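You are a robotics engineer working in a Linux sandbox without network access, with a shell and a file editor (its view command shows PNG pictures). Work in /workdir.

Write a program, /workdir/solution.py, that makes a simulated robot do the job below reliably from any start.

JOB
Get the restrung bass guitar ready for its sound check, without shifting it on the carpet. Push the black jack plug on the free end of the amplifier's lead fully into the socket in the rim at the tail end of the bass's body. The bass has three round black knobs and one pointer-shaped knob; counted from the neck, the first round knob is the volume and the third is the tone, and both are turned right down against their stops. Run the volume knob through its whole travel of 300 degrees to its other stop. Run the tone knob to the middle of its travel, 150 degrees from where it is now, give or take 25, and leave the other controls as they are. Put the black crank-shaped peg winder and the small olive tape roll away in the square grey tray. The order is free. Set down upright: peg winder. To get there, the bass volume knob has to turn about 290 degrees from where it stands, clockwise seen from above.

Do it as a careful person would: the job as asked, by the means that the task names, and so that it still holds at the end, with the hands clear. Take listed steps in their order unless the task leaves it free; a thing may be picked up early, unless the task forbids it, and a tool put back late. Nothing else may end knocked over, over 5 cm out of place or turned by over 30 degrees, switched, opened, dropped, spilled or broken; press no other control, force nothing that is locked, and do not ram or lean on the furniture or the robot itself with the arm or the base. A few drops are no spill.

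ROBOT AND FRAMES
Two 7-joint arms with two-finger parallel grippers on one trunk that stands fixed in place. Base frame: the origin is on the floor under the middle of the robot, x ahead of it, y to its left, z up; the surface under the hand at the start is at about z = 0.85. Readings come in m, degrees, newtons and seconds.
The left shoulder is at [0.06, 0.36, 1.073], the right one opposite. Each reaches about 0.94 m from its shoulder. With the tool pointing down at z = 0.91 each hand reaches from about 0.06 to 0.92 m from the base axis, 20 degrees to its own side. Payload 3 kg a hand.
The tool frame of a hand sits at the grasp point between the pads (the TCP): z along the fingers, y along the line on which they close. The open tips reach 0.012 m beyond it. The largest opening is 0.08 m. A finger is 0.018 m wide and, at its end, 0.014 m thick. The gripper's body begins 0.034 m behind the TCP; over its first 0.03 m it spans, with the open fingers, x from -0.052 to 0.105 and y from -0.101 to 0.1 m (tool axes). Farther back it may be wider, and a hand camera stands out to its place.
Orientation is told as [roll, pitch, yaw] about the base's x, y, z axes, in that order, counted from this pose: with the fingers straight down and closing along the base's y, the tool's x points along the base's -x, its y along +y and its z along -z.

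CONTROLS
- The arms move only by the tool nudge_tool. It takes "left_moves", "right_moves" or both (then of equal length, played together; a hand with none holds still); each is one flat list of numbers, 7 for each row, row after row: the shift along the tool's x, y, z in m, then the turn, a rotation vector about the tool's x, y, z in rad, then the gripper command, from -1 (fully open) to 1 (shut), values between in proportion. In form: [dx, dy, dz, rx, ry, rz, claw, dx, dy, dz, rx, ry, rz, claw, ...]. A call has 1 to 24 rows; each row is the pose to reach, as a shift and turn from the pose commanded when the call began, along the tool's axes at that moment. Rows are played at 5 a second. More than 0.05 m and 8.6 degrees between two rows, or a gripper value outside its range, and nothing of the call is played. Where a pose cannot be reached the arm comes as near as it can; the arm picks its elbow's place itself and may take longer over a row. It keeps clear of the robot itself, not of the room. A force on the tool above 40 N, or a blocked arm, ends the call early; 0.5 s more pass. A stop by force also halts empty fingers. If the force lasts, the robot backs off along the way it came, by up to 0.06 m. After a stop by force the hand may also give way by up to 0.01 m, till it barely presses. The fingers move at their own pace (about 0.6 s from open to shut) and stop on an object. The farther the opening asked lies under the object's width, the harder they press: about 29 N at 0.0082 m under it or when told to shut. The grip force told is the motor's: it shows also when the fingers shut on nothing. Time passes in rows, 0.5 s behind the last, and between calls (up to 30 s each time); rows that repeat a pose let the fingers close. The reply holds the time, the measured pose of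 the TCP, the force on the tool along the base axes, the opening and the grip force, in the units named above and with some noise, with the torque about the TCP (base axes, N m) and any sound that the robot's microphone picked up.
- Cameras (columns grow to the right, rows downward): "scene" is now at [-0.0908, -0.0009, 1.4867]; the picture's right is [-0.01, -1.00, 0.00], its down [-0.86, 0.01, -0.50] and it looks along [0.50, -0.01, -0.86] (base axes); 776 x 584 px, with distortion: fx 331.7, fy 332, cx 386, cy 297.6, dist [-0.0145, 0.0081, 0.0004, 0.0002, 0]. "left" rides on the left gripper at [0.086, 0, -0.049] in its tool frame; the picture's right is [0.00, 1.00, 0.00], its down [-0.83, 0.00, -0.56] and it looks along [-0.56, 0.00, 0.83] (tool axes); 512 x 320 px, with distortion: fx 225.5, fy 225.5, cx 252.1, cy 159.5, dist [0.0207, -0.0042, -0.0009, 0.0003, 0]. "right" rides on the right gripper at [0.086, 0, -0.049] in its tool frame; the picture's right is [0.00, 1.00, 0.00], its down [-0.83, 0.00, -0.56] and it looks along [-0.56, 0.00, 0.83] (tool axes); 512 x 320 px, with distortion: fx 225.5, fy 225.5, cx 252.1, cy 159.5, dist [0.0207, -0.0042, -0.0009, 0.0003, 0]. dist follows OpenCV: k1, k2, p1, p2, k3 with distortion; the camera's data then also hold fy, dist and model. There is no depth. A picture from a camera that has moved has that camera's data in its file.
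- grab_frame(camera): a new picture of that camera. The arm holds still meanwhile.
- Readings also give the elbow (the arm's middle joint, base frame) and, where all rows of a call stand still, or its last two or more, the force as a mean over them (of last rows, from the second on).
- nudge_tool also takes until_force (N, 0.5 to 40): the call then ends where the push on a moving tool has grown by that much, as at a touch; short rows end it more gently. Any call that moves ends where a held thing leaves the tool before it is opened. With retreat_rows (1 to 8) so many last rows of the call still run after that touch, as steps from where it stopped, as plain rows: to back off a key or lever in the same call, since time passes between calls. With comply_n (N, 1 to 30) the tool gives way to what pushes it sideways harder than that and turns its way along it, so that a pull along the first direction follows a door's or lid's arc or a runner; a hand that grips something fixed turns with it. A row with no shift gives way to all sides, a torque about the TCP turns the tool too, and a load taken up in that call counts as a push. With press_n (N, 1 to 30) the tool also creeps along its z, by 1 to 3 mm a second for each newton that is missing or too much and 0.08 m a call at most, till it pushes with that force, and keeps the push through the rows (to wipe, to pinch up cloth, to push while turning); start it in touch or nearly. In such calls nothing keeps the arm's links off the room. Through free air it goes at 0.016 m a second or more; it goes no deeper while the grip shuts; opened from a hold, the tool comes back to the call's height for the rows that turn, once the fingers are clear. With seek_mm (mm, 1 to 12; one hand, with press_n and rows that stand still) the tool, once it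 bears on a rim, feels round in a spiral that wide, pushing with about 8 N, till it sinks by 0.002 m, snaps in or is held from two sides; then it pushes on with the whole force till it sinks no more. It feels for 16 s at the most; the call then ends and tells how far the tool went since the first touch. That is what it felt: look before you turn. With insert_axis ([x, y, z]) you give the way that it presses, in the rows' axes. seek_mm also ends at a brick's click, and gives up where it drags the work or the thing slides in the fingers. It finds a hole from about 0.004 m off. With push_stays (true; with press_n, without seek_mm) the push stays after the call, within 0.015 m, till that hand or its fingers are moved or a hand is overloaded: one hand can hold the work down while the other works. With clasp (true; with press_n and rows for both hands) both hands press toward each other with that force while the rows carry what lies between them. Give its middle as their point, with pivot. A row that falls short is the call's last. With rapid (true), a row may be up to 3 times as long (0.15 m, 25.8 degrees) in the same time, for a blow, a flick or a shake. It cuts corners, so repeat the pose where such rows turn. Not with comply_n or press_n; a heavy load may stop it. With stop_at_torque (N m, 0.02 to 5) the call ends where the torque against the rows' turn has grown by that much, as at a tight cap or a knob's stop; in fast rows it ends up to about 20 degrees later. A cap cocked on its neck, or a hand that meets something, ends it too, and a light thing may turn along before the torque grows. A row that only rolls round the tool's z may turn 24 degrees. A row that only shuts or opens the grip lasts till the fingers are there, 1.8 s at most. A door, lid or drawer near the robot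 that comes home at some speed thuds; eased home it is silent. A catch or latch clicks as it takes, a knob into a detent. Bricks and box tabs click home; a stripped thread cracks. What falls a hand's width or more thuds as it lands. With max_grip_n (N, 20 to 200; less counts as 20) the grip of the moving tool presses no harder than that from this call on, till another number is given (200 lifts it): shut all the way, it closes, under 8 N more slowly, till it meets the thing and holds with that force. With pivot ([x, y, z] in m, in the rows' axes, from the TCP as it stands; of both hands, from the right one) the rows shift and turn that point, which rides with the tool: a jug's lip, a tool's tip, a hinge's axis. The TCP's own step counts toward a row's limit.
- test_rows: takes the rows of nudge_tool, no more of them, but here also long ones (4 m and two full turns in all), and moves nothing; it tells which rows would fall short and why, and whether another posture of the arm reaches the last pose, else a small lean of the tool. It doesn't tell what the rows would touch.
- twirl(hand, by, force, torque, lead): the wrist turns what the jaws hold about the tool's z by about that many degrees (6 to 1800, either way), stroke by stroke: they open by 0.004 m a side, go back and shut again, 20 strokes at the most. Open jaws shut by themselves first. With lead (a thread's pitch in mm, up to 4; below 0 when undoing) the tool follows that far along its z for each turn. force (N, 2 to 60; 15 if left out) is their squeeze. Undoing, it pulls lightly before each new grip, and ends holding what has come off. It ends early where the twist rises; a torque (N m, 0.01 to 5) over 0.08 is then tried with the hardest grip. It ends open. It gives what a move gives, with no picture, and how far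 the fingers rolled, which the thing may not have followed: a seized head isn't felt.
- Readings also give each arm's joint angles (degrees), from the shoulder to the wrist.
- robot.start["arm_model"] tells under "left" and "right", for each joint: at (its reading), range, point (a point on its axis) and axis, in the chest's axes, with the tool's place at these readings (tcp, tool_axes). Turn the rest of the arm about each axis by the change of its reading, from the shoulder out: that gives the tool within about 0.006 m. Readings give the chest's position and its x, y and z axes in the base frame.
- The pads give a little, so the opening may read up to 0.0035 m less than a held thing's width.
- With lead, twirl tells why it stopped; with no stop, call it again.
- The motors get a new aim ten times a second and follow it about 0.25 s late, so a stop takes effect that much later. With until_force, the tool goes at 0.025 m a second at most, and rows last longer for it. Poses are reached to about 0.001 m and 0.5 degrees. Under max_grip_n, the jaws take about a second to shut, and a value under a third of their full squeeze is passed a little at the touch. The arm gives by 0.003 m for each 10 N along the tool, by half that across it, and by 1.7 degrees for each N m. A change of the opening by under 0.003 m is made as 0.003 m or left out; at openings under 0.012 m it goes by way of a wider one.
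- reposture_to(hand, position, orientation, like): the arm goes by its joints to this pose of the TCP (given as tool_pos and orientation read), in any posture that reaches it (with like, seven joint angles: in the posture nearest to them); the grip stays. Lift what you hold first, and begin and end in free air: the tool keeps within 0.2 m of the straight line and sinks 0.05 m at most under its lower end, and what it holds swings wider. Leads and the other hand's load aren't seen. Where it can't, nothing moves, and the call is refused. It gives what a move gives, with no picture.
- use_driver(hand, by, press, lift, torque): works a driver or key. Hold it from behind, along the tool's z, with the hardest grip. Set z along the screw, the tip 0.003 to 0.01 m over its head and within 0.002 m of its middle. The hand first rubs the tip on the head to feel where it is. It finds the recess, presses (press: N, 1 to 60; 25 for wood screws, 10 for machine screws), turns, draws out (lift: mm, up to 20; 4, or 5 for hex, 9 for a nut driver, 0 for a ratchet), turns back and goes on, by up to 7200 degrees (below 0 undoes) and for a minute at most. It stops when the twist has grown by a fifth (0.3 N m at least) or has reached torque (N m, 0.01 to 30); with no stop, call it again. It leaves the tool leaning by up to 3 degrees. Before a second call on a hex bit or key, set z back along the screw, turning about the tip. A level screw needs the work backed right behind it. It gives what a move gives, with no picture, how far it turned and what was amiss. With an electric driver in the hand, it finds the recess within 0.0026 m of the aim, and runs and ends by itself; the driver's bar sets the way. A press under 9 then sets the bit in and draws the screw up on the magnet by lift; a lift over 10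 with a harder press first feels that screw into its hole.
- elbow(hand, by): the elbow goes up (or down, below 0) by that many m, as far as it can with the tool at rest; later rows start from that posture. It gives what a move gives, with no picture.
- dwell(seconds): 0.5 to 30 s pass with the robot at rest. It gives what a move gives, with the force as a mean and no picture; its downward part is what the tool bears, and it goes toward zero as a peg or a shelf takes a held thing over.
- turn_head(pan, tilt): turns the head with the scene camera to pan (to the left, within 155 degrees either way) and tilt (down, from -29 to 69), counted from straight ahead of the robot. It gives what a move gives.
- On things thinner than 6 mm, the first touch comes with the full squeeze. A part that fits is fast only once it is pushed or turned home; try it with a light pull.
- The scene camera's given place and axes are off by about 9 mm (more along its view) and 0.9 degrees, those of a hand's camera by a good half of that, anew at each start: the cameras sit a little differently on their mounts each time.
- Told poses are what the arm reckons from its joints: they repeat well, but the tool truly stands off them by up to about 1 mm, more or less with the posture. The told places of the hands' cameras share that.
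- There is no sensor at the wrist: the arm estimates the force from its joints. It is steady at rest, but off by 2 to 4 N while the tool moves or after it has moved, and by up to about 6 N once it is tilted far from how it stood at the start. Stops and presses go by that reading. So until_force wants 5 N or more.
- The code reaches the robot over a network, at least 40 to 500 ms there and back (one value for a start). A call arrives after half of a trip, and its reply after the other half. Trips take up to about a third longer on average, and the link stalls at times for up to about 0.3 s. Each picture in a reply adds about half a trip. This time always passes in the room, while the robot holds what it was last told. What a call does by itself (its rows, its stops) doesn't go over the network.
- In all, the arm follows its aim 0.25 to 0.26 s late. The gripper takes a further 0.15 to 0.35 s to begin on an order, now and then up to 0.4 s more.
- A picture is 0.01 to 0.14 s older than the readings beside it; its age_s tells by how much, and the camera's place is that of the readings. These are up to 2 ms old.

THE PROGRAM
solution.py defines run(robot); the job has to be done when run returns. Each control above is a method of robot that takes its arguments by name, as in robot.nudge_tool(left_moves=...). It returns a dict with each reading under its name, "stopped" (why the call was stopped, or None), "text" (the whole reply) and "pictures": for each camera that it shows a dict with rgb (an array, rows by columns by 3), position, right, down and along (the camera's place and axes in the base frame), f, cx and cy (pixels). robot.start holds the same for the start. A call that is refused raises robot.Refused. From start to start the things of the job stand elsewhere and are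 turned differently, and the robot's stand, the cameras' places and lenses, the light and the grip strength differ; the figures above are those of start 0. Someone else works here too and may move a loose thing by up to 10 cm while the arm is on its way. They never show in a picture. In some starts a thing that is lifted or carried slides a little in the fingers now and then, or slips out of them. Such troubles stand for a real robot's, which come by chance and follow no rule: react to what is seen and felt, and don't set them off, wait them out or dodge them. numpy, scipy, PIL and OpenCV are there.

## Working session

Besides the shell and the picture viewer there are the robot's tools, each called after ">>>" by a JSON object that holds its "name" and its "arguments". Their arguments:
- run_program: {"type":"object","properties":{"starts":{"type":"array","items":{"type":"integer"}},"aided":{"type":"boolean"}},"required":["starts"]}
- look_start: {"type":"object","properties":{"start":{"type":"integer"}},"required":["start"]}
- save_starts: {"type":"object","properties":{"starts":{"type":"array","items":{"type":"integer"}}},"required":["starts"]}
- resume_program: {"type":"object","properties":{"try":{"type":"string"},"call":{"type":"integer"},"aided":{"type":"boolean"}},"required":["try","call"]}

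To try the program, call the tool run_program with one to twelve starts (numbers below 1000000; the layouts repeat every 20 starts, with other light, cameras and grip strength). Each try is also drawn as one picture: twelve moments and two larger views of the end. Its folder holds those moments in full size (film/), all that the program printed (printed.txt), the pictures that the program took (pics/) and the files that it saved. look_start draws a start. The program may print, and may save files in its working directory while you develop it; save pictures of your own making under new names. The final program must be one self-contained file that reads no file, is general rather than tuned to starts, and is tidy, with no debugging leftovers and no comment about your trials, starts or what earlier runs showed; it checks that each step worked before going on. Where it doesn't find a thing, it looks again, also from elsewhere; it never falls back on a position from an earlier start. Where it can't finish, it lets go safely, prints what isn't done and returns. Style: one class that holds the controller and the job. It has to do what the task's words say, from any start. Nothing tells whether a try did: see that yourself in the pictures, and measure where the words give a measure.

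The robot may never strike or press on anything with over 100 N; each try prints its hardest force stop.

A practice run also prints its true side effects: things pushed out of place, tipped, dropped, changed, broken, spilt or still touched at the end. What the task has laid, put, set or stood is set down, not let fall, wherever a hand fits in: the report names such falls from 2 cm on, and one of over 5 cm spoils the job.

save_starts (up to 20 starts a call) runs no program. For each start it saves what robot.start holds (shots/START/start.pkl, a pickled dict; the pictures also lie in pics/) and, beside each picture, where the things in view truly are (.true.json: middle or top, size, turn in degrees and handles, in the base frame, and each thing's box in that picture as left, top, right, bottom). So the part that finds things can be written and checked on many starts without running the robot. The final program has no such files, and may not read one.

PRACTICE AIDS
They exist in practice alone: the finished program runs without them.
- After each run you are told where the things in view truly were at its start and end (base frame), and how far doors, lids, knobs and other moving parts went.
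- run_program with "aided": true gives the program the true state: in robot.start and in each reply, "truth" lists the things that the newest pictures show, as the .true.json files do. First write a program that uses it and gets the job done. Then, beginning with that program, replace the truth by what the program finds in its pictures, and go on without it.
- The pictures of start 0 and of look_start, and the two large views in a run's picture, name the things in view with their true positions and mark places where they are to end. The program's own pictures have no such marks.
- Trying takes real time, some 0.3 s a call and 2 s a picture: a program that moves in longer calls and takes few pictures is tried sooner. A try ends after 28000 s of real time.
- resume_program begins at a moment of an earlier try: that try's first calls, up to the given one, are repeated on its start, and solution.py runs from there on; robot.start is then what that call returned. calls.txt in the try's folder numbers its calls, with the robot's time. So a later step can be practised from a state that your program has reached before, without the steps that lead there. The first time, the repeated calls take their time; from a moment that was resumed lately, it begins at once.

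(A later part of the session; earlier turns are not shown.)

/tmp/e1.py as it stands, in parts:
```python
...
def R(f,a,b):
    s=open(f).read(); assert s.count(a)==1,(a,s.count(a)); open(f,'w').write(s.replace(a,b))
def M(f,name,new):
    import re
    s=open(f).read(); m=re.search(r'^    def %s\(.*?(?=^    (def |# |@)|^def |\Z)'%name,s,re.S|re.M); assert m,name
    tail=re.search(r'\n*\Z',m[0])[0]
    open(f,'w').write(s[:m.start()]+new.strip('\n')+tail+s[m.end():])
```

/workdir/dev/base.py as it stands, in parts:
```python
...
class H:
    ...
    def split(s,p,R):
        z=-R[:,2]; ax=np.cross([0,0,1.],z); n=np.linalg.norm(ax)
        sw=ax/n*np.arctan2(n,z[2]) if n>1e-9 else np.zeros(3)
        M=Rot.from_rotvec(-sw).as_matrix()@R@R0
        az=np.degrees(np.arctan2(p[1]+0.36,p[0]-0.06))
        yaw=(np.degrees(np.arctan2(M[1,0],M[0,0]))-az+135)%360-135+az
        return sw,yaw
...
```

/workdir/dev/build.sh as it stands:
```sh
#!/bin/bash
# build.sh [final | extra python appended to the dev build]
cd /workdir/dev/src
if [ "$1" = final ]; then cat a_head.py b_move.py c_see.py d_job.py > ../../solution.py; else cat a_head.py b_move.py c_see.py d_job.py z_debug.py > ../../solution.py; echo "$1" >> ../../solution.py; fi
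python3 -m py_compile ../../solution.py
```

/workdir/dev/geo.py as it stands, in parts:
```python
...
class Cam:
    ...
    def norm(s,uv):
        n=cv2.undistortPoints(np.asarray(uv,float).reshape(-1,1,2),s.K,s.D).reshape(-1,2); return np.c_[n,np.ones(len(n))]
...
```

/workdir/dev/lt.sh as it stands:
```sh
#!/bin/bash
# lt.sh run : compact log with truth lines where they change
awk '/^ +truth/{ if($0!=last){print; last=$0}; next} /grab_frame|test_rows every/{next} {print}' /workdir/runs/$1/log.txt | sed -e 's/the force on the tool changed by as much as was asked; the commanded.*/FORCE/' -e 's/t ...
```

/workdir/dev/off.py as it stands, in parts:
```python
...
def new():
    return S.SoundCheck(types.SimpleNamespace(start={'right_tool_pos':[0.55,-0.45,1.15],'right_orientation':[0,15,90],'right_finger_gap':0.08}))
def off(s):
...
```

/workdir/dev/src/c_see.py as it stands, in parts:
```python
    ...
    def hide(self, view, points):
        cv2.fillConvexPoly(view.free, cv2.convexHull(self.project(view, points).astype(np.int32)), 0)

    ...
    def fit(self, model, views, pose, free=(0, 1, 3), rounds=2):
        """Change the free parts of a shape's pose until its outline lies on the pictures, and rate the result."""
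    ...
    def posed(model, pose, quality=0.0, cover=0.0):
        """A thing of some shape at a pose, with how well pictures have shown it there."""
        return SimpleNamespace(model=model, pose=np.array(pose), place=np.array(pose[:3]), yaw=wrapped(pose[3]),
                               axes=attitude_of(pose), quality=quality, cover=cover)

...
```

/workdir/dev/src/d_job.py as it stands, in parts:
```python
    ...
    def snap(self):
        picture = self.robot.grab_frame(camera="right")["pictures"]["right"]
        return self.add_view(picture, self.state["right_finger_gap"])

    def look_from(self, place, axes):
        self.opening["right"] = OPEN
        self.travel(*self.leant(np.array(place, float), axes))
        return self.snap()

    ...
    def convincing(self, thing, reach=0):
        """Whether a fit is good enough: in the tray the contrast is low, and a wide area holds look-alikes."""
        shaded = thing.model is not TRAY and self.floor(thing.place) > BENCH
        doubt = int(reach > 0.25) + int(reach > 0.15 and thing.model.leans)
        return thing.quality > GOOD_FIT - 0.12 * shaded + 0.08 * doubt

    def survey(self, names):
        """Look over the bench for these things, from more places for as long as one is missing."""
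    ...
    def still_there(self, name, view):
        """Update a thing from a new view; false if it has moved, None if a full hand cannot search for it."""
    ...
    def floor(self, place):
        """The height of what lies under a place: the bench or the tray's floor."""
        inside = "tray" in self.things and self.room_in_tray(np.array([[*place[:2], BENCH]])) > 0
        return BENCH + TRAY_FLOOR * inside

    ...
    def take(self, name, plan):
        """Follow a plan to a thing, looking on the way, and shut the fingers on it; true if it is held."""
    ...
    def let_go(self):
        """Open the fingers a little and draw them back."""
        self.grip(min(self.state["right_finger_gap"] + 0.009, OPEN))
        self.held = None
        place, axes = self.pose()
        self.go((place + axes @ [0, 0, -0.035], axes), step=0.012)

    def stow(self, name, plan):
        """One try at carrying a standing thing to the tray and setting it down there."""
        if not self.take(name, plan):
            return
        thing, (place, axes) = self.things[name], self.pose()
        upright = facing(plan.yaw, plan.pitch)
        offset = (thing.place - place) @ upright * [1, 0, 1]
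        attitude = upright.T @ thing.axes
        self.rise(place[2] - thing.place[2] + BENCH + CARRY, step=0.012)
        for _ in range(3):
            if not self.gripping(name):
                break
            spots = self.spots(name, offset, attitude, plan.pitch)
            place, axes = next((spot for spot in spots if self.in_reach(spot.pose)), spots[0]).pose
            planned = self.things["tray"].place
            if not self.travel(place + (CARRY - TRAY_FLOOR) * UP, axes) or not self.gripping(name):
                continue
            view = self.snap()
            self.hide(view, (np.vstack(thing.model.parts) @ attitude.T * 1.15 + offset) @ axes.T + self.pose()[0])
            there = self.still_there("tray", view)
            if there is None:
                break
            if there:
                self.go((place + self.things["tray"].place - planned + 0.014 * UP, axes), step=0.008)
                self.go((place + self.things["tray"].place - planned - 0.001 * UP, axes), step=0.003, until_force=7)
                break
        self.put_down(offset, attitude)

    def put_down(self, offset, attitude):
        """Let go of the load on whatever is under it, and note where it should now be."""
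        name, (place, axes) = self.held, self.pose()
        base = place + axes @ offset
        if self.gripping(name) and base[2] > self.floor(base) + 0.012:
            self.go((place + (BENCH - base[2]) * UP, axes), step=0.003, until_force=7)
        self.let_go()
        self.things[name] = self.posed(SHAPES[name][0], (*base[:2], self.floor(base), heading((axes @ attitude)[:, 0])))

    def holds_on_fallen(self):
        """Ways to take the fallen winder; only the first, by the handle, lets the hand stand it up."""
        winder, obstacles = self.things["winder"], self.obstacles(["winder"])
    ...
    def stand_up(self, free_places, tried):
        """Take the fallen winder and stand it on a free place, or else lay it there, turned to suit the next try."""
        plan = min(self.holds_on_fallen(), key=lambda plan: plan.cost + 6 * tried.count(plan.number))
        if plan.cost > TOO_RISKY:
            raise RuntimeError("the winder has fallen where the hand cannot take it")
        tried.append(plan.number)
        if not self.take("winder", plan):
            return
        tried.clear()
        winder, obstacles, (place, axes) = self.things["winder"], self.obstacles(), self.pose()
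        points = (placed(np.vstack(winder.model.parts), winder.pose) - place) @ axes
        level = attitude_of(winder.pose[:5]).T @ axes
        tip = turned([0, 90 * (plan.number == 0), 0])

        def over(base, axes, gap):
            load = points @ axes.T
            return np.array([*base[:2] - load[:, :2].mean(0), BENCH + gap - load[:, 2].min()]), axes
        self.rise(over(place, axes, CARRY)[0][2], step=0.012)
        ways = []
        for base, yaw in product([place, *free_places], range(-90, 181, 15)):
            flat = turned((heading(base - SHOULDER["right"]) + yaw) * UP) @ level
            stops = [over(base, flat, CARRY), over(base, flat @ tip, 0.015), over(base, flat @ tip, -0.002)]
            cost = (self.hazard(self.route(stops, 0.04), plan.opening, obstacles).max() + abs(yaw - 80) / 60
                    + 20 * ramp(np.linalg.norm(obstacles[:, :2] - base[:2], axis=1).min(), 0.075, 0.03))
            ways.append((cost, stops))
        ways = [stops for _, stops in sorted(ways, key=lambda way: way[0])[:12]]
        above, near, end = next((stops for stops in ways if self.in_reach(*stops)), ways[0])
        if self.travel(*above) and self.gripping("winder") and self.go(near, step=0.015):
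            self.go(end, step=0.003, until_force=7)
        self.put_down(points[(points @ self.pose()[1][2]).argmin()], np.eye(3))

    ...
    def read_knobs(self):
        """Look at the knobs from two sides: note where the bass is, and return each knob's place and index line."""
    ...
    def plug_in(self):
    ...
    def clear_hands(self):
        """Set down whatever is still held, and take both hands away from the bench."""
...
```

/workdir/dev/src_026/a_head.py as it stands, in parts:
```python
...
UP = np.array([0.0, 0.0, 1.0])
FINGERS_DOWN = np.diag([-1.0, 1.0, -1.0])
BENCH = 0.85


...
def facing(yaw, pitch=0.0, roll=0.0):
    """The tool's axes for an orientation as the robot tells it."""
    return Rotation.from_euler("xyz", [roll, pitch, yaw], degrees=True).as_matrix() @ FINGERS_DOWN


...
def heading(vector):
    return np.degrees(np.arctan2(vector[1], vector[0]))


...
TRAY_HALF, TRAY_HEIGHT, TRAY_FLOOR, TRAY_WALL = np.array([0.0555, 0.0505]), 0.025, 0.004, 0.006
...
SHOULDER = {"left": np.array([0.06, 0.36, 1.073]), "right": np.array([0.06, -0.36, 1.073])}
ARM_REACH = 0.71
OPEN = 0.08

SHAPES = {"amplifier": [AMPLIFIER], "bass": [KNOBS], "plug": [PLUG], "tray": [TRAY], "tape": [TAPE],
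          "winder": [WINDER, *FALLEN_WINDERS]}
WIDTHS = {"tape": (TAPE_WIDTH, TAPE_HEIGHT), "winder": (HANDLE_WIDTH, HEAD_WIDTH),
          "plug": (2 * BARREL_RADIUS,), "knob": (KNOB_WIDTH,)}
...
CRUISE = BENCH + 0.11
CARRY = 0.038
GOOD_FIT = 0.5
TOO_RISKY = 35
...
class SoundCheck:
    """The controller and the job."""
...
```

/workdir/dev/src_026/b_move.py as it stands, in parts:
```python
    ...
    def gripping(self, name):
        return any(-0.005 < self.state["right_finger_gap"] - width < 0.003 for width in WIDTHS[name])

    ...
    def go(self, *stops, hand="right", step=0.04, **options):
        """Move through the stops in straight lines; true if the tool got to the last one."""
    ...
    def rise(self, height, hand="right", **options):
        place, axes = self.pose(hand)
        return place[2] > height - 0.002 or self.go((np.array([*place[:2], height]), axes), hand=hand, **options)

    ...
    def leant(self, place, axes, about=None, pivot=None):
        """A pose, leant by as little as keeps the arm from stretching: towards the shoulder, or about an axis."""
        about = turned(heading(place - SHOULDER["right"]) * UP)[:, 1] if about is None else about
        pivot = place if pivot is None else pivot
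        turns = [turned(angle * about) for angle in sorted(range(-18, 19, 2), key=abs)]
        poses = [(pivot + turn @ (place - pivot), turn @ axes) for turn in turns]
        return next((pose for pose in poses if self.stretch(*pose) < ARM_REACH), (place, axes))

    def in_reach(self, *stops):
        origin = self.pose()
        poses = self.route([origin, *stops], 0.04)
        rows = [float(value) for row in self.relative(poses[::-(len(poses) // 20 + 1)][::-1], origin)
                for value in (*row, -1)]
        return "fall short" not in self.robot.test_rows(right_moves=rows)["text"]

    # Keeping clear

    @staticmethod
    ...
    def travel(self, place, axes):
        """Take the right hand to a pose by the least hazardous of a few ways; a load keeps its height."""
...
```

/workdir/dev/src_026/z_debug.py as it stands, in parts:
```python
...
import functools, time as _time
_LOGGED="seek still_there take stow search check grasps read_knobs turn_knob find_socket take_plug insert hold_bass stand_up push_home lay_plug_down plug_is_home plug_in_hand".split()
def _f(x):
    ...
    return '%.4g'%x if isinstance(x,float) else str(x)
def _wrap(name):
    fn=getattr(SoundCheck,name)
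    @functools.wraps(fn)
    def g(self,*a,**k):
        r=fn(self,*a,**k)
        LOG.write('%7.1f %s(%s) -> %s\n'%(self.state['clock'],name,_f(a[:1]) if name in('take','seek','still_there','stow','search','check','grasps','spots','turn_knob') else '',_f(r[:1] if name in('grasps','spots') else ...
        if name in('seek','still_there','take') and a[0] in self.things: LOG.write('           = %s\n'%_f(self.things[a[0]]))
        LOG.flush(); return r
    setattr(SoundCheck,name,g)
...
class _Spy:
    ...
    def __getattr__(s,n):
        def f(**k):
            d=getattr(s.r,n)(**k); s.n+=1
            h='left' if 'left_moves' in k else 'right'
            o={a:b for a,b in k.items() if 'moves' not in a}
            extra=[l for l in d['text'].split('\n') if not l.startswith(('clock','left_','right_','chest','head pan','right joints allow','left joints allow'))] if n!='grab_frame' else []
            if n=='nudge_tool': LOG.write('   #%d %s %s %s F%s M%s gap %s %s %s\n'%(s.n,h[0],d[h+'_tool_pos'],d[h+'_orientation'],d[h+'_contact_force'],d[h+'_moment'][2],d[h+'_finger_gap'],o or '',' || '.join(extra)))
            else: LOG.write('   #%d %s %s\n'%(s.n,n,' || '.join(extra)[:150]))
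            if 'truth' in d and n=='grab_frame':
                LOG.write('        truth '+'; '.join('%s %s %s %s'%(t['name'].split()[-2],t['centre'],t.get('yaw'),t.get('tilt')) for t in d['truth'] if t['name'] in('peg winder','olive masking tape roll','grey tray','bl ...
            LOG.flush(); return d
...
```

View /tmp/m.png

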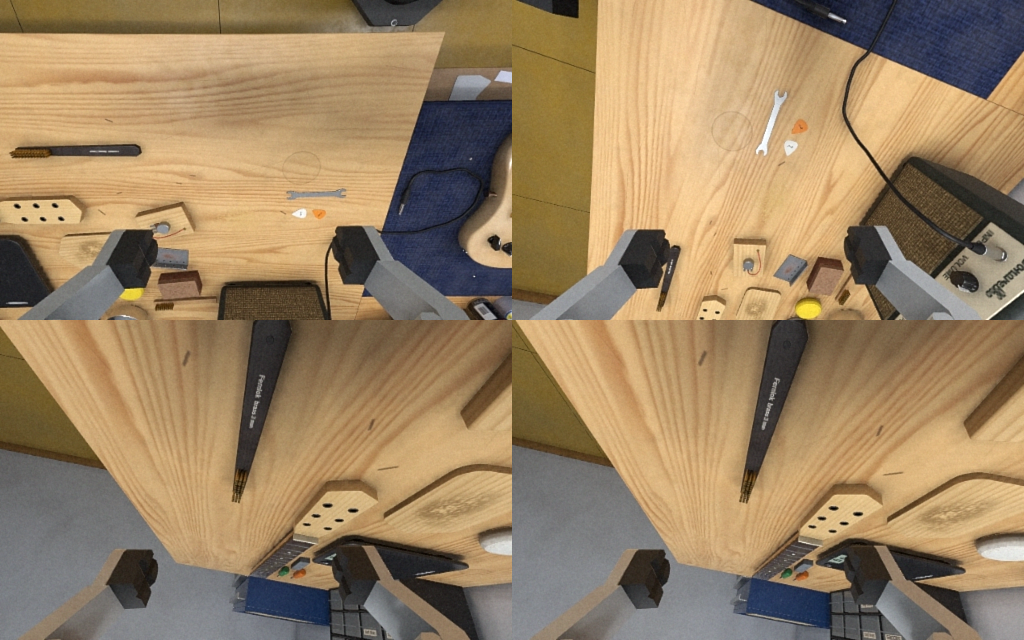

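```bash
cd /workdir/dev; cat e1.py; cat > /tmp/p.py <<'EOF'
from e1 import *
R(A,'BENCH = 0.85\n','BENCH, BENCH_EDGE = 0.85, 0.24\n')
R(A,'CARRY = 0.038\n','CARRY = {"tape": 0.04, "winder": 0.048}\n')
R(D,'''        return thing.quality > GOOD_FIT - 0.12 * shaded + 0.08 * doubt''','''        return thing.quality > GOOD_FIT - 0.12 * shaded + 0.08 * doubt and thing.place[0] > BENCH_EDGE''')
M(D,'stow','''    def watch(self, load):
        """Look at the load and note how far it has slid down in the fingers; return the view with it masked out."""
        view, (place, axes) = self.snap(), self.pose()
        pose = (*place + axes @ load.offset, heading((axes @ load.attitude)[:, 0]))
        seen = self.fit(load.model, [view], pose, (2,), 3)
        slide = pose[2] - seen.place[2]
        if seen.quality > GOOD_FIT and slide > 0.003:
            load.offset, load.slide = load.offset - (slide + 0.001) * axes[2], load.slide + slide
        self.hide(view, (np.vstack(load.model.parts) @ load.attitude.T * 1.15 + load.offset) @ axes.T + place)
        return view

    def carry_to_tray(self, load, pitch):
        """Bring the load over a free spot in the tray, for as long as it sits fast; true if it gets there."""
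        for _ in range(3):
            if load.slide > 0.008 or self.state["right_finger_gap"] < load.gap - 0.002:
                return False
            spots = self.spots(self.held, load.offset, load.attitude, pitch)
            spot = next((spot for spot in spots if self.in_reach(spot.pose)), None)
            if spot is None:
                return False
            planned = self.things["tray"].place
            place, axes = spot.pose[0] + (CARRY[self.held] - TRAY_FLOOR) * UP, spot.pose[1]
            self.rise(place[2])
            if self.travel(place, axes) and self.state["right_finger_gap"] > SHUT:
                there = self.still_there("tray", self.watch(load))
                if there is not False:
                    return bool(there) and self.go((place + self.things["tray"].place - planned, axes))
        return False

    def stow(self, name, plan):
        """One try at carrying a standing thing to the tray; if that fails, it is set down where it stood."""
        if not self.take(name, plan):
            return
        thing, (place, axes) = self.things[name], self.pose()
        upright = facing(plan.yaw, plan.pitch)
        load = SimpleNamespace(model=thing.model, offset=(thing.place - place) @ upright * [1, 0, 1], slide=0,
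                               attitude=upright.T @ thing.axes, gap=self.state["right_finger_gap"])
        lifted = place + (BENCH + CARRY[name] - thing.place[2]) * UP
        self.go((lifted, axes), step=0.012)
        self.watch(load)
        arrived = self.carry_to_tray(load, plan.pitch)
        if not arrived and self.state["right_finger_gap"] > SHUT and np.linalg.norm(self.pose()[0] - lifted) > 0.02:
            self.rise(lifted[2] + load.slide)
            self.travel(lifted + load.slide * UP, axes)
        self.put_down(load.offset, load.attitude)
''')
M(D,'put_down','''    def put_down(self, offset, attitude):
        """Lower the load on to whatever is under it, let go, and note where it should now be."""
        name, (place, axes) = self.held, self.pose()
        base = place + axes @ offset
        rest = place + (self.floor(base) - 0.001 - base[2]) * UP
        for _ in range(2):
            if self.state["right_finger_gap"] > SHUT and self.pose()[0][2] > rest[2] + 0.006:
                self.go((rest, axes), step=0.003, until_force=7)
        self.let_go()
        self.things[name] = self.posed(SHAPES[name][0], (*base[:2], self.floor(base), heading((axes @ attitude)[:, 0])))
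''')
R(A,'OPEN = 0.08\n','OPEN, SHUT = 0.08, 0.004\n')
R(D,'self.rise(over(place, axes, CARRY)[0][2], step=0.012)','self.rise(over(place, axes, CARRY["winder"])[0][2], step=0.012)')
R(D,'stops = [over(base, flat, CARRY), over(base, flat @ tip, 0.015), over(base, flat @ tip, -0.002)]','stops = [over(base, flat, CARRY["winder"]), over(base, flat @ tip, 0.015), over(base, flat @ tip, 0)]')
R(D,'''        above, near, end = next((stops for stops in ways if self.in_reach(*stops)), ways[0])
        if self.travel(*above) and self.gripping("winder") and self.go(near, step=0.015):
            self.go(end, step=0.003, until_force=7)
''','''        way = next((stops for stops in ways if self.in_reach(*stops)), None)
        if way and self.travel(*way[0]) and self.gripping("winder"):
            self.go(way[1], step=0.015)
''')
R(D,'''        plan = min(self.holds_on_fallen(), key=lambda plan: plan.cost + 6 * tried.count(plan.number))
        if plan.cost > TOO_RISKY:
''','''        plans = sorted(self.holds_on_fallen(), key=lambda plan: plan.cost + 6 * tried.count(plan.number))
        plan = next((plan for plan in plans if plan.cost < TOO_RISKY and self.in_reach(*plan.path)), None)
        if plan is None:
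''')
R('/workdir/dev/src/z_debug.py',"""d[h+'_finger_gap'],o or '',""","""'%s J%d,%d,%d'%(d[h+'_finger_gap'],*d[h+'_joint angles'][:3]),o or '',""")
R('/workdir/dev/src/z_debug.py','_LOGGED="seek','_LOGGED="carry_to_tray put_down unwind seek')
R('/workdir/dev/src/z_debug.py',"def _wrap(name):","""_watch=SoundCheck.watch
def _w(self,load):
    r=_watch(self,load); LOG.write('        slide %.4f\\n'%load.slide); return r
SoundCheck.watch=_w
def _wrap(name):""")
EOF
PYTHONPATH=. python3 /tmp/p.py; ./build.sh
```

```text
import sys; sys.path.insert(0,'/workdir/dev')
from ed import *
A,B,C,D=['/workdir/dev/src/'+f for f in ('a_head.py','b_move.py','c_see.py','d_job.py')]
def R(f,a,b):
    s=open(f).read(); assert s.count(a)==1,(a,s.count(a)); open(f,'w').write(s.replace(a,b))
def M(f,name,new):
    import re
    s=open(f).read(); m=re.search(r'^    def %s\(.*?(?=^    (def |# |@)|^def |\Z)'%name,s,re.S|re.M); assert m,name
    tail=re.search(r'\n*\Z',m[0])[0]
    open(f,'w').write(s[:m.start()]+new.strip('\n')+tail+s[m.end():])
```

>>> {"name": "run_program", "arguments": {"starts": [103,108,56], "aided": true}}

```text
start 103: the program ran to its end; ended at 321 s after 171 calls; force stops 0; side effects: none; picture: runs/030_start103/film.png
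truly, at the start (base frame, m): black jack plug middle [0.583, -0.35, 0.856], turned -90.0 degrees; bass guitar middle [0.566, 0.294, 0.911], turned 38.0 degrees; bass volume knob middle [0.675, -0.051, 0.904], turned to 0.0 degrees (shut 0.0, open 300.0); bass tone knob middle [0.684, -0.137, 0.898], turned to 0.0 degrees (shut 0.0, open 300.0); peg winder middle [0.458, -0.418, 0.887], turned 8.0 degrees; grey tray top [0.388, -0.522, 0.854], turned -80.0 degrees; olive masking tape roll middle [0.59, -0.652, 0.859], turned 79.0 degrees; silver jack plug middle [0.808, -0.526, 1.053], turned -90.0 degrees; grey tray middle [0.388, -0.522, 0.862], turned -80.0 degrees; pot nut spanner middle [0.58, -0.525, 0.851], turned -88.0 degrees; amplifier volume knob middle [0.82, -0.572, 1.053], turned to 0.0 degrees (shut 0.0, open 300.0); pickup selector switch middle [0.508, 0.182, 0.927], turned to 0.0 degrees (shut -22.0, open 22.0); orange guitar pick middle [0.628, -0.515, 0.851], turned -121.0 degrees; instrument lead middle [0.654, -0.369, 0.886]; white guitar pick middle [0.628, -0.555, 0.851], turned -85.0 degrees; bass boost knob middle [0.684, -0.094, 0.901], turned to 20.0 degrees (shut 0.0, open 300.0)
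truly, at the end (base frame, m): black jack plug middle [0.729, -0.207, 0.868], turned 38.0 degrees; bass guitar middle [0.566, 0.294, 0.911], turned 38.0 degrees; bass volume knob middle [0.674, -0.052, 0.904], turned to 300.0 degrees (shut 0.0, open 300.0); bass tone knob middle [0.683, -0.137, 0.898], turned to 152.0 degrees (shut 0.0, open 300.0); peg winder middle [0.399, -0.502, 0.891], turned -35.0 degrees; grey tray top [0.388, -0.522, 0.854], turned -80.0 degrees; olive masking tape roll middle [0.375, -0.525, 0.863], turned 87.0 degrees; filter pointer knob middle [0.667, -0.176, 0.894], turned to 135.0 degrees (shut 0.0, open 150.0); bass boost knob middle [0.684, -0.095, 0.901], turned to 20.0 degrees (shut 0.0, open 300.0); instrument lead middle [0.716, -0.356, 0.887]; contact cleaner can middle [0.929, -0.064, 0.907], turned -70.0 degrees; silver jack plug middle [0.808, -0.526, 1.053], turned -90.0 degrees; purple guitar pick middle [0.943, 0.058, 1.007], turned -90.0 degrees; copper desoldering braid middle [0.843, 0.021, 0.853]; green guitar pick middle [0.93, 0.084, 1.006], turned -70.0 degrees; black guitar pick middle [0.949, 0.076, 1.006], turned 110.0 degrees
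truly, parts that move: bass volume knob turns from 0 (shut) to 300 (open) degrees: 0 at the start, 0 to 300 on the way, 300 at the end; bass tone knob turns from 0 (shut) to 300 (open) degrees: 0 at the start, 0 to 152 on the way, 152 at the end; amplifier volume knob turns from 0 (shut) to 300 (open) degrees: 0 at the start, 0 to 0 on the way, 0 at the end; pickup selector switch turns from -22 (shut) to 22 (open) degrees: 0 at the start, 0 to 0 on the way, 0 at the end; bass boost knob turns from 0 (shut) to 300 (open) degrees: 20 at the start, 20 to 20 on the way, 20 at the end; amplifier power switch turns from -22 (shut) to 22 (open) degrees: -22 at the start, -22 to -22 on the way, -22 at the end; filter pointer knob turns from 0 (shut) to 150 (open) degrees: 135 at the start, 135 to 135 on the way, 135 at the end; preamp switch turns from -22 (shut) to 22 (open) degrees: 22 at the start, 22 to 22 on the way, 22 at the end

start 108: the program ran to its end; ended at 232 s after 135 calls; force stops 0; side effects: none; picture: runs/030_start108/film.png
truly, at the start (base frame, m): black jack plug middle [0.583, -0.4, 0.856], turned -90.0 degrees; bass guitar middle [0.567, 0.244, 0.911], turned 38.0 degrees; bass volume knob middle [0.675, -0.102, 0.904], turned to 0.0 degrees (shut 0.0, open 300.0); bass tone knob middle [0.684, -0.187, 0.898], turned to 0.0 degrees (shut 0.0, open 300.0); peg winder middle [0.662, -0.442, 0.887], turned 68.0 degrees; grey tray top [0.455, -0.724, 0.854], turned -27.0 degrees; olive masking tape roll middle [0.54, -0.62, 0.859], turned 107.0 degrees; pickup selector switch middle [0.508, 0.132, 0.927], turned to 0.0 degrees (shut -22.0, open 22.0); bass boost knob middle [0.684, -0.145, 0.901], turned to 20.0 degrees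 (shut 0.0, open 300.0); filter pointer knob middle [0.668, -0.226, 0.894], turned to 135.0 degrees (shut 0.0, open 150.0); yoghurt cup middle [0.791, 0.099, 0.877], turned -15.0 degrees; green guitar pick middle [0.93, 0.034, 1.006], turned -70.0 degrees; purple guitar pick middle [0.943, 0.007, 1.007], turned -90.0 degrees
truly, at the end (base frame, m): black jack plug middle [0.73, -0.257, 0.868], turned 38.0 degrees; bass guitar middle [0.567, 0.244, 0.911], turned 38.0 degrees; bass volume knob middle [0.675, -0.101, 0.904], turned to 299.8 degrees (shut 0.0, open 300.0); bass tone knob middle [0.684, -0.187, 0.898], turned to 151.1 degrees (shut 0.0, open 300.0); peg winder middle [0.471, -0.712, 0.891], turned 136.0 degrees; grey tray top [0.455, -0.724, 0.854], turned -27.0 degrees; filter pointer knob middle [0.668, -0.225, 0.894], turned to 135.0 degrees (shut 0.0, open 150.0); bass boost knob middle [0.684, -0.144, 0.901], turned to 20.0 degrees (shut 0.0, open 300.0); instrument lead middle [0.719, -0.407, 0.887]; contact cleaner can middle [0.929, -0.114, 0.907], turned -70.0 degrees; silver jack plug middle [0.808, -0.576, 1.053], turned -90.0 degrees; purple guitar pick middle [0.943, 0.007, 1.007], turned -90.0 degrees; copper desoldering braid middle [0.843, -0.029, 0.853]; black guitar pick middle [0.949, 0.025, 1.006], turned 110.0 degrees; green guitar pick middle [0.93, 0.034, 1.006], turned -70.0 degrees; desoldering wick spool middle [0.924, -0.047, 0.867], turned 40.0 degrees
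truly, parts that move: bass volume knob turns from 0 (shut) to 300 (open) degrees: 0 at the start, 0 to 299.8 on the way, 299.8 at the end; bass tone knob turns from 0 (shut) to 300 (open) degrees: 0 at the start, 0 to 151.1 on the way, 151.1 at the end; pickup selector switch turns from -22 (shut) to 22 (open) degrees: 0 at the start, 0 to 0 on the way, 0 at the end; bass boost knob turns from 0 (shut) to 300 (open) degrees: 20 at the start, 20 to 20 on the way, 20 at the end; filter pointer knob turns from 0 (shut) to 150 (open) degrees: 135 at the start, 135 to 135 on the way, 135 at the end; amplifier volume knob turns from 0 (shut) to 300 (open) degrees: 0 at the start, 0 to 0 on the way, 0 at the end; preamp switch turns from -22 (shut) to 22 (open) degrees: 22 at the start, 22 to 22 on the way, 22 at the end

start 56: the program ran to its end; ended at 289 s after 135 calls; force stops 0; side effects: none; picture: runs/030_start56/film.png
truly, at the start (base frame, m): black jack plug middle [0.683, -0.4, 0.856], turned -90.0 degrees; bass guitar middle [0.667, 0.244, 0.911], turned 38.0 degrees; bass volume knob middle [0.775, -0.102, 0.904], turned to 0.0 degrees (shut 0.0, open 300.0); bass tone knob middle [0.784, -0.187, 0.898], turned to 0.0 degrees (shut 0.0, open 300.0); peg winder middle [0.683, -0.487, 0.887], turned 39.0 degrees; grey tray top [0.469, -0.537, 0.854], turned 24.0 degrees; olive masking tape roll middle [0.441, -0.68, 0.859], turned 99.0 degrees; pickup selector switch middle [0.608, 0.132, 0.927], turned to 0.0 degrees (shut -22.0, open 22.0)
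truly, at the end (base frame, m): black jack plug middle [0.83, -0.257, 0.868], turned 38.0 degrees; bass guitar middle [0.666, 0.245, 0.911], turned 38.0 degrees; bass volume knob middle [0.774, -0.101, 0.904], turned to 299.5 degrees (shut 0.0, open 300.0); bass tone knob middle [0.784, -0.187, 0.898], turned to 149.5 degrees (shut 0.0, open 300.0); peg winder middle [0.487, -0.549, 0.891], turned 18.0 degrees; grey tray top [0.469, -0.537, 0.854], turned 24.0 degrees; olive masking tape roll middle [0.464, -0.52, 0.863], turned 33.0 degrees; filter pointer knob middle [0.768, -0.225, 0.894], turned to 135.0 degrees (shut 0.0, open 150.0); bass boost knob middle [0.784, -0.144, 0.901], turned to 20.0 degrees (shut 0.0, open 300.0); instrument lead middle [0.818, -0.406, 0.887]; contact cleaner can middle [1.029, -0.114, 0.907], turned -70.0 degrees; purple guitar pick middle [1.043, 0.007, 1.007], turned -90.0 degrees; silver jack plug middle [0.908, -0.576, 1.053], turned -90.0 degrees; copper desoldering braid middle [0.943, -0.029, 0.853]; black guitar pick middle [1.049, 0.025, 1.006], turned 110.0 degrees; green guitar pick middle [1.03, 0.034, 1.006], turned -70.0 degrees
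truly, parts that move: bass volume knob turns from 0 (shut) to 300 (open) degrees: 0 at the start, 0 to 299.5 on the way, 299.5 at the end; bass tone knob turns from 0 (shut) to 300 (open) degrees: 0 at the start, 0 to 149.5 on the way, 149.5 at the end; pickup selector switch turns from -22 (shut) to 22 (open) degrees: 0 at the start, 0 to 0 on the way, 0 at the end; amplifier volume knob turns from 0 (shut) to 300 (open) degrees: 0 at the start, 0 to 0 on the way, 0 at the end; filter pointer knob turns from 0 (shut) to 150 (open) degrees: 135 at the start, 135 to 135 on the way, 135 at the end; bass boost knob turns from 0 (shut) to 300 (open) degrees: 20 at the start, 20 to 20 on the way, 20 at the end; preamp switch turns from -22 (shut) to 22 (open) degrees: 22 at the start, 22 to 22 on the way, 22 at the end
```

```bash
cd /workdir/dev; cat > ev.py <<'EOF'
# ev.py RUN...: notable events and the shoulder's range
import sys,re,numpy as np
for run in sys.argv[1:]:
    L=open(f'/workdir/runs/{run}/log.txt').read().split('\n'); J=[]; ev=[]
    for l in L:
        m=re.match(r'\s+#(\d+) r .* J(-?\d+),(-?\d+),(-?\d+)',l)
        if m: J.append([int(x) for x in m.groups()]); n=m[1]
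        m=re.match(r'\s+slide ([\d.]+)',l)
        if m and float(m[1])>0: ev.append('#%s slide %s'%(n,m[1]))
        for k in ('left the tool','thud','out of reach','-> False','still_there([tray]) -> None','stand_up','unwind() -> True'):
            if k in l: ev.append('#%s %s'%(n,l.strip().split(' ',1)[1][:40] if '->' in k or k=='stand_up' else k))
    J=np.array(J); print(run,'j1',J[:,1].min(),J[:,1].max(),'j3',J[:,3].min(),J[:,3].max(),'last',J[-1,1:],'|',' ; '.join(ev))
EOF
python3 ev.py 030_start103 030_start108 030_start56; W=130 ./lt.sh 030_start103 | awk '/^#18 /{p=1} p' | grep -v -E "^(= |[0-9.]+ (seek|grasps))" | head -60
```

```text
030_start103 j1 -23 19 j3 -28 51 last [-20  39  51] | #22 left the tool ; #22 carry_to_tray() -> False ; #59 slide 0.0111 ; #59 carry_to_tray() -> False
030_start108 j1 -27 14 j3 -25 51 last [-26  37  51] | 
030_start56 j1 -12 36 j3 -48 19 last [-1 46 19] | #22 slide 0.0034 ; #43 slide 0.0086
#18 r [0.5899,-0.6521,0.8657] [0.0,0.0,15.1] F[0.1,-1.1,0.9] M0.12 gap 0.0264 J-16,26,-12 {'max_grip_n': 20} 
39.2 take([tape]) -> True
#19 r [0.5898,-0.6517,0.9053] [0.1,0.0,15.1] F[-0.1,0.4,-0.3] M-0.02 gap 0.0264 J-16,22,-13  
truth jack [0.583,-0.35,0.856] -90.0 90; peg [0.458,-0.418,0.887] 8.0 0; tape [0.59,-0.652,0.899] 79.0 0; grey [0.388,-0.522,0.862
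slide 0.0000
#22 r [0.4376,-0.5651,0.9055] [-0.2,0.1,11.6] F[0.0,0.3,0.0] M0.07 gap 0.0105 J-13,-3,-15  stopped in row 8 (right hand): the held
44.8 carry_to_tray() -> False
#23 r [0.59,-0.6516,0.9062] [0.2,0.2,15.1] F[-1.0,0.8,0.0] M0.12 gap 0.0 J-16,22,-13  
#24 r [0.5898,-0.6516,0.906] [0.2,0.2,15.1] F[-0.9,0.6,0.1] M0.17 gap 0.0081 J-16,22,-13  
#25 r [0.5899,-0.6522,0.9412] [0.1,0.1,15.1] F[-0.2,1.2,-0.3] M0.1 gap 0.0081 J-15,19,-13  
50.0 put_down() -> None
50.0 stow([tape]) -> None
#26 r [0.5898,-0.6521,0.9597] [0.0,0.0,15.1] F[-0.1,0.2,0.1] M-0.04 gap 0.0797 J-15,17,-14  
#27 r [0.59,-0.6517,0.9894] [0.1,0.1,20.1] F[-1.4,0.0,-0.7] M0.08 gap 0.0797 J-15,14,-13  
truth jack [0.583,-0.35,0.856] -90.0 90; peg [0.458,-0.418,0.887] 8.0 0; tape [0.477,-0.588,0.859] 76.0 0; grey [0.388,-0.522,0.86
#29 r [0.5899,-0.6509,0.9903] [0.1,-0.1,-40.3] F[-1.0,-0.4,1.1] M0.1 gap 0.0797 J-9,15,-20  
56.1 search([tape]) -> None
#32 r [0.4767,-0.589,0.9603] [-0.1,0.0,0.3] F[-0.3,-0.7,1.0] M0.03 gap 0.0797 J-10,-3,-18  
60.8 still_there([tape]) -> True
#34 r [0.4771,-0.5885,0.889] [-0.1,0.2,-0.1] F[-1.0,-0.1,1.7] M0.02 gap 0.0598 J-10,6,-17  
#36 r [0.4769,-0.589,0.8651] [0.0,-0.2,-0.1] F[-0.5,1.1,1.3] M0.14 gap 0.0428 J-11,9,-17 {'until_force': 8} 
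#37 r [0.4771,-0.589,0.865] [0.0,-0.2,-0.1] F[-0.5,0.9,1.5] M0.13 gap 0.0264 J-11,9,-17 {'max_grip_n': 20} 
67.4 take([tape]) -> True
#38 r [0.4769,-0.5884,0.905] [0.0,-0.2,-0.1] F[-0.2,0.3,-1.6] M0.11 gap 0.0264 J-10,3,-18  
truth jack [0.583,-0.35,0.856] -90.0 90; peg [0.458,-0.418,0.887] 8.0 0; tape [0.477,-0.589,0.899] 77.0 0; grey [0.388,-0.522,0.86
slide 0.0000
#41 r [0.3693,-0.5269,0.9044] [0.0,0.0,10.2] F[-0.5,-0.3,-0.2] M0.04 gap 0.0264 J-12,-15,-17  
truth jack [0.583,-0.35,0.856] -90.0 90; peg [0.458,-0.418,0.887] 8.0 0; tape [0.369,-0.527,0.899] 87.0 0; grey [0.388,-0.522,0.86
slide 0.0000
72.0 still_there([tray]) -> True
#43 r [0.3752,-0.5239,0.9056] [0.0,-0.1,10.2] F[-1.1,0.2,-0.7] M-0.01 gap 0.0264 J-12,-15,-17  
73.5 carry_to_tray() -> True
#44 r [0.3754,-0.5245,0.8688] [0.0,-0.1,10.2] F[-0.6,0.1,1.9] M0.06 gap 0.0264 J-10,-7,-18 {'until_force': 7} stopped in row 13 (r
#45 r [0.3755,-0.5246,0.8688] [0.0,-0.1,10.2] F[-0.6,0.0,1.8] M0.07 gap 0.0353 J-10,-7,-18  
#46 r [0.3748,-0.5246,0.9036] [0.0,-0.1,10.2] F[-0.7,0.3,-0.3] M-0.09 gap 0.0353 J-12,-15,-17  
80.4 put_down() -> None
80.4 stow([tape]) -> None
#47 r [0.3752,-0.5245,0.9602] [0.0,-0.1,10.2] F[-0.7,-0.5,-0.3] M-0.09 gap 0.08 J-13,-24,-15  
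#48 r [0.3752,-0.5244,0.9938] [0.0,0.3,19.7] F[-0.5,0.4,0.7] M0.05 gap 0.08 J-11,-29,-16  
truth jack [0.583,-0.35,0.856] -90.0 90; peg [0.458,-0.418,0.887] 8.0 0; tape [0.375,-0.525,0.863] 87.0 0; grey [0.388,-0.522,0.86
#50 r [0.3757,-0.5231,0.9946] [-0.1,0.1,80.3] F[-0.6,0.5,0.3] M0.04 gap 0.08 J0,-31,-28  
86.4 search([tape]) -> None
#53 r [0.4723,-0.417,0.9645] [0.2,-0.1,97.6] F[-1.9,-0.4,-0.2] M0.06 gap 0.08 J16,-14,-24  
89.2 still_there([winder]) -> True
#55 r [0.4719,-0.4192,0.9436] [-0.3,-0.2,98.1] F[-1.1,1.2,1.2] M0.16 gap 0.0679 J16,-11,-25  
#57 r [0.4718,-0.419,0.9105] [-0.2,0.3,97.7] F[-0.5,1.0,0.8] M0.08 gap 0.0291 J17,-6,-26 {'until_force': 8} 
#58 r [0.4718,-0.419,0.9105] [-0.2,0.3,97.7] F[-0.5,1.0,1.0] M0.09 gap 0.0133 J17,-6,-26 {'max_grip_n': 200} 
95.4 take([winder]) -> True
#59 r [0.4713,-0.4188,0.9581] [-0.3,0.3,97.7] F[0.4,0.1,-1.8] M-0.01 gap 0.013 J15,-13,-24  
truth jack [0.583,-0.35,0.856] -90.0 90; peg [0.458,-0.418,0.924] 8.0 3; tape [0.375,-0.525,0.863] 87.0 0; grey [0.388,-0.522,0.86
slide 0.0111
97.2 carry_to_tray() -> False
#61 r [0.4715,-0.4182,0.9224] [-0.2,0.3,97.7] F[0.4,0.0,4.0] M0.1 gap 0.013 J16,-8,-25 {'until_force': 7} 
#62 r [0.4715,-0.4182,0.9211] [-0.2,0.3,97.7] F[0.0,-0.1,1.9] M0.1 gap 0.022 J16,-8,-25  
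#63 r [0.471,-0.4188,0.9571] [-0.2,0.3,97.7] F[-0.7,0.1,-0.8] M-0.03 gap 0.022 J15,-13,-24  
104.5 put_down() -> None
104.5 stow([winder]) -> None
#64 r [0.4718,-0.4187,0.9597] [-0.2,0.3,97.7] F[-1.5,0.2,-0.7] M0.04 gap 0.08 J15,-13,-24  
#65 r [0.4713,-0.4188,0.99] [0.2,-0.2,100.0] F[-0.2,0.3,-0.3] M0.0 gap 0.08 J15,-17,-24  
truth jack [0.583,-0.35,0.856] -90.0 90; peg [0.458,-0.417,0.887] 8.0 0; tape [0.375,-0.525,0.863] 87.0 0; grey [0.388,-0.522,0.86
```

```bash
cd /workdir/dev; cat > /tmp/p.py <<'EOF'
from e1 import *
M(B,'gripping','''    def holding(self):
        return self.state["right_finger_gap"] > 0.004 and "left the tool" not in self.state["text"]

    def gripping(self, name):
        return self.holding() and any(-0.005 < self.state["right_finger_gap"] - width < 0.003 for width in WIDTHS[name])
''')
R(A,'OPEN, SHUT = 0.08, 0.004\n','OPEN = 0.08\n')
R(A,'ARM_REACH = 0.71\n','ARM_REACH = 0.71\nHOME, HOME_JOINTS = (0.42, -0.45, 1.22), (-10, -25, 0, 115, 0, 90, -10)\n')
R(D,'if self.travel(place, axes) and self.state["right_finger_gap"] > SHUT:','if self.travel(place, axes) and self.holding():')
R(D,'if not arrived and self.state["right_finger_gap"] > SHUT and','if not arrived and self.holding() and')
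R(D,'if self.state["right_finger_gap"] > SHUT and self.pose()','if self.holding() and self.pose()')
R(D,'if load.slide > 0.008 or self.state["right_finger_gap"] < load.gap - 0.002:','if not self.holding() or load.slide > 0.008 or self.state["right_finger_gap"] < load.gap - 0.002:')
R(B,'''    # Keeping clear
''','''    def unwind(self):
        """Bring the right arm back to its usual posture if its upper arm has wound round on the way."""
        if abs(self.state["right_joint angles"][2]) > 75 and self.travel(np.array(HOME), facing(0)):
            with suppress(self.robot.Refused):
                self.state.update(self.robot.reposture_to(hand="right", position=list(HOME), orientation=[0, 0, 0],
                                                          like=list(HOME_JOINTS)))

    # Keeping clear
''')
R(D,'''        self.opening["right"] = OPEN
        self.travel(*self.leant(''','''        self.opening["right"] = OPEN
        self.unwind()
        self.travel(*self.leant(''')
R('/workdir/dev/src/z_debug.py','put_down unwind seek','put_down seek')
EOF
PYTHONPATH=. python3 /tmp/p.py; sed -i "s/'right_finger_gap':0.08}/'right_finger_gap':0.08,'text':'','right_joint angles':[0]*7}/" off.py
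cat > /tmp/x.txt <<'EOF'
def run(robot):
    global LOG
    LOG=open('log.txt','w')
    j=SoundCheck(_Spy(robot)); j.rise(1.0); j.survey(['amplifier','bass','plug']); j.read_knobs(); j.plug_in(); j.clear_hands()
EOF
./build.sh "$(cat /tmp/x.txt)"; python3 -c "
import pickle;print([k for k in pickle.load(open('/workdir/shots/3/start.pkl','rb'))])"
```

```text
['stopped', 'text', 'clock', 'left_tool_pos', 'left_orientation', 'left_contact_force', 'left_moment', 'left_finger_gap', 'left_grasp_force', 'left_joint angles', 'left_elbow', 'right_tool_pos', 'right_orientation', 'right_contact_force', 'right_moment', 'right_finger_gap', 'right_grasp_force', 'right_joint angles', 'right_elbow', 'chest position', 'chest axes', 'head pan, tilt', 'pictures', 'arm_model']
```

>>> {"name": "resume_program", "arguments": {"try": "runs/027_start103", "call": 256, "aided": true}}

```text
start 103: the program ran to its end; ended at 782 s after 175 calls; force stops 0; side effects: olive tape tipped; string winder tipped; olive tape on the floor; string winder on the floor; grey tray was pushed out of place; string winder was dropped, not set down; picture: runs/031_start103/film.png
truly, at the start (base frame, m): black jack plug middle [0.583, -0.35, 0.856], turned -90.0 degrees; bass guitar middle [0.566, 0.294, 0.911], turned 38.0 degrees; bass volume knob middle [0.675, -0.051, 0.904], turned to 0.0 degrees (shut 0.0, open 300.0); bass tone knob middle [0.684, -0.137, 0.898], turned to 0.0 degrees (shut 0.0, open 300.0); peg winder middle [0.458, -0.418, 0.887], turned 8.0 degrees; grey tray top [0.388, -0.522, 0.854], turned -80.0 degrees; olive masking tape roll middle [0.59, -0.652, 0.859], turned 79.0 degrees; silver jack plug middle [0.808, -0.526, 1.053], turned -90.0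 degrees; grey tray middle [0.388, -0.522, 0.862], turned -80.0 degrees; pot nut spanner middle [0.58, -0.525, 0.851], turned -88.0 degrees; amplifier volume knob middle [0.82, -0.572, 1.053], turned to 0.0 degrees (shut 0.0, open 300.0); pickup selector switch middle [0.508, 0.182, 0.927], turned to 0.0 degrees (shut -22.0, open 22.0); orange guitar pick middle [0.628, -0.515, 0.851], turned -121.0 degrees; instrument lead middle [0.654, -0.369, 0.886]; white guitar pick middle [0.628, -0.555, 0.851], turned -85.0 degrees; bass boost knob middle [0.684, -0.094, 0.901], turned to 20.0 degrees (shut 0.0, open 300.0)
truly, at the end (base frame, m): black jack plug middle [0.729, -0.205, 0.868], turned 38.0 degrees; bass guitar middle [0.562, 0.295, 0.911], turned 38.0 degrees; bass volume knob middle [0.673, -0.05, 0.904], turned to 300.0 degrees (shut 0.0, open 300.0); bass tone knob middle [0.683, -0.136, 0.898], turned to 150.3 degrees (shut 0.0, open 300.0); peg winder middle [0.072, -0.548, 0.028], turned -129.0 degrees; filter pointer knob middle [0.667, -0.174, 0.894], turned to 135.0 degrees (shut 0.0, open 150.0); bass boost knob middle [0.683, -0.093, 0.901], turned to 20.0 degrees (shut 0.0, open 300.0); contact cleaner spray button middle [0.929, -0.064, 0.974], slid to -0.0 (shut 0.0, open 0.003); instrument lead middle [0.719, -0.358, 0.887]; contact cleaner can middle [0.929, -0.064, 0.907], turned -70.0 degrees; silver jack plug middle [0.808, -0.526, 1.053], turned -90.0 degrees; purple guitar pick middle [0.943, 0.058, 1.007], turned -90.0 degrees; copper desoldering braid middle [0.843, 0.021, 0.853]; green guitar pick middle [0.93, 0.084, 1.006], turned -70.0 degrees; black guitar pick middle [0.949, 0.076, 1.006], turned 110.0 degrees; desoldering wick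 spool middle [0.924, 0.004, 0.867], turned 40.0 degrees
truly, parts that move: bass volume knob turns from 0 (shut) to 300 (open) degrees: 0 at the start, 0 to 300 on the way, 300 at the end; bass tone knob turns from 0 (shut) to 300 (open) degrees: 0 at the start, 0 to 150.3 on the way, 150.3 at the end; amplifier volume knob turns from 0 (shut) to 300 (open) degrees: 0 at the start, 0 to 0 on the way, 0 at the end; pickup selector switch turns from -22 (shut) to 22 (open) degrees: 0 at the start, 0 to 0 on the way, 0 at the end; bass boost knob turns from 0 (shut) to 300 (open) degrees: 20 at the start, 20 to 20 on the way, 20 at the end; filter pointer knob turns from 0 (shut) to 150 (open) degrees: 135 at the start, 135 to 135 on the way, 135 at the end; contact cleaner spray button slides from 0 (shut) to 3 (open) mm: -0 at the start, -0 to -0 on the way, -0 at the end; preamp switch turns from -22 (shut) to 22 (open) degrees: 22 at the start, 22 to 22 on the way, 22 at the end
```

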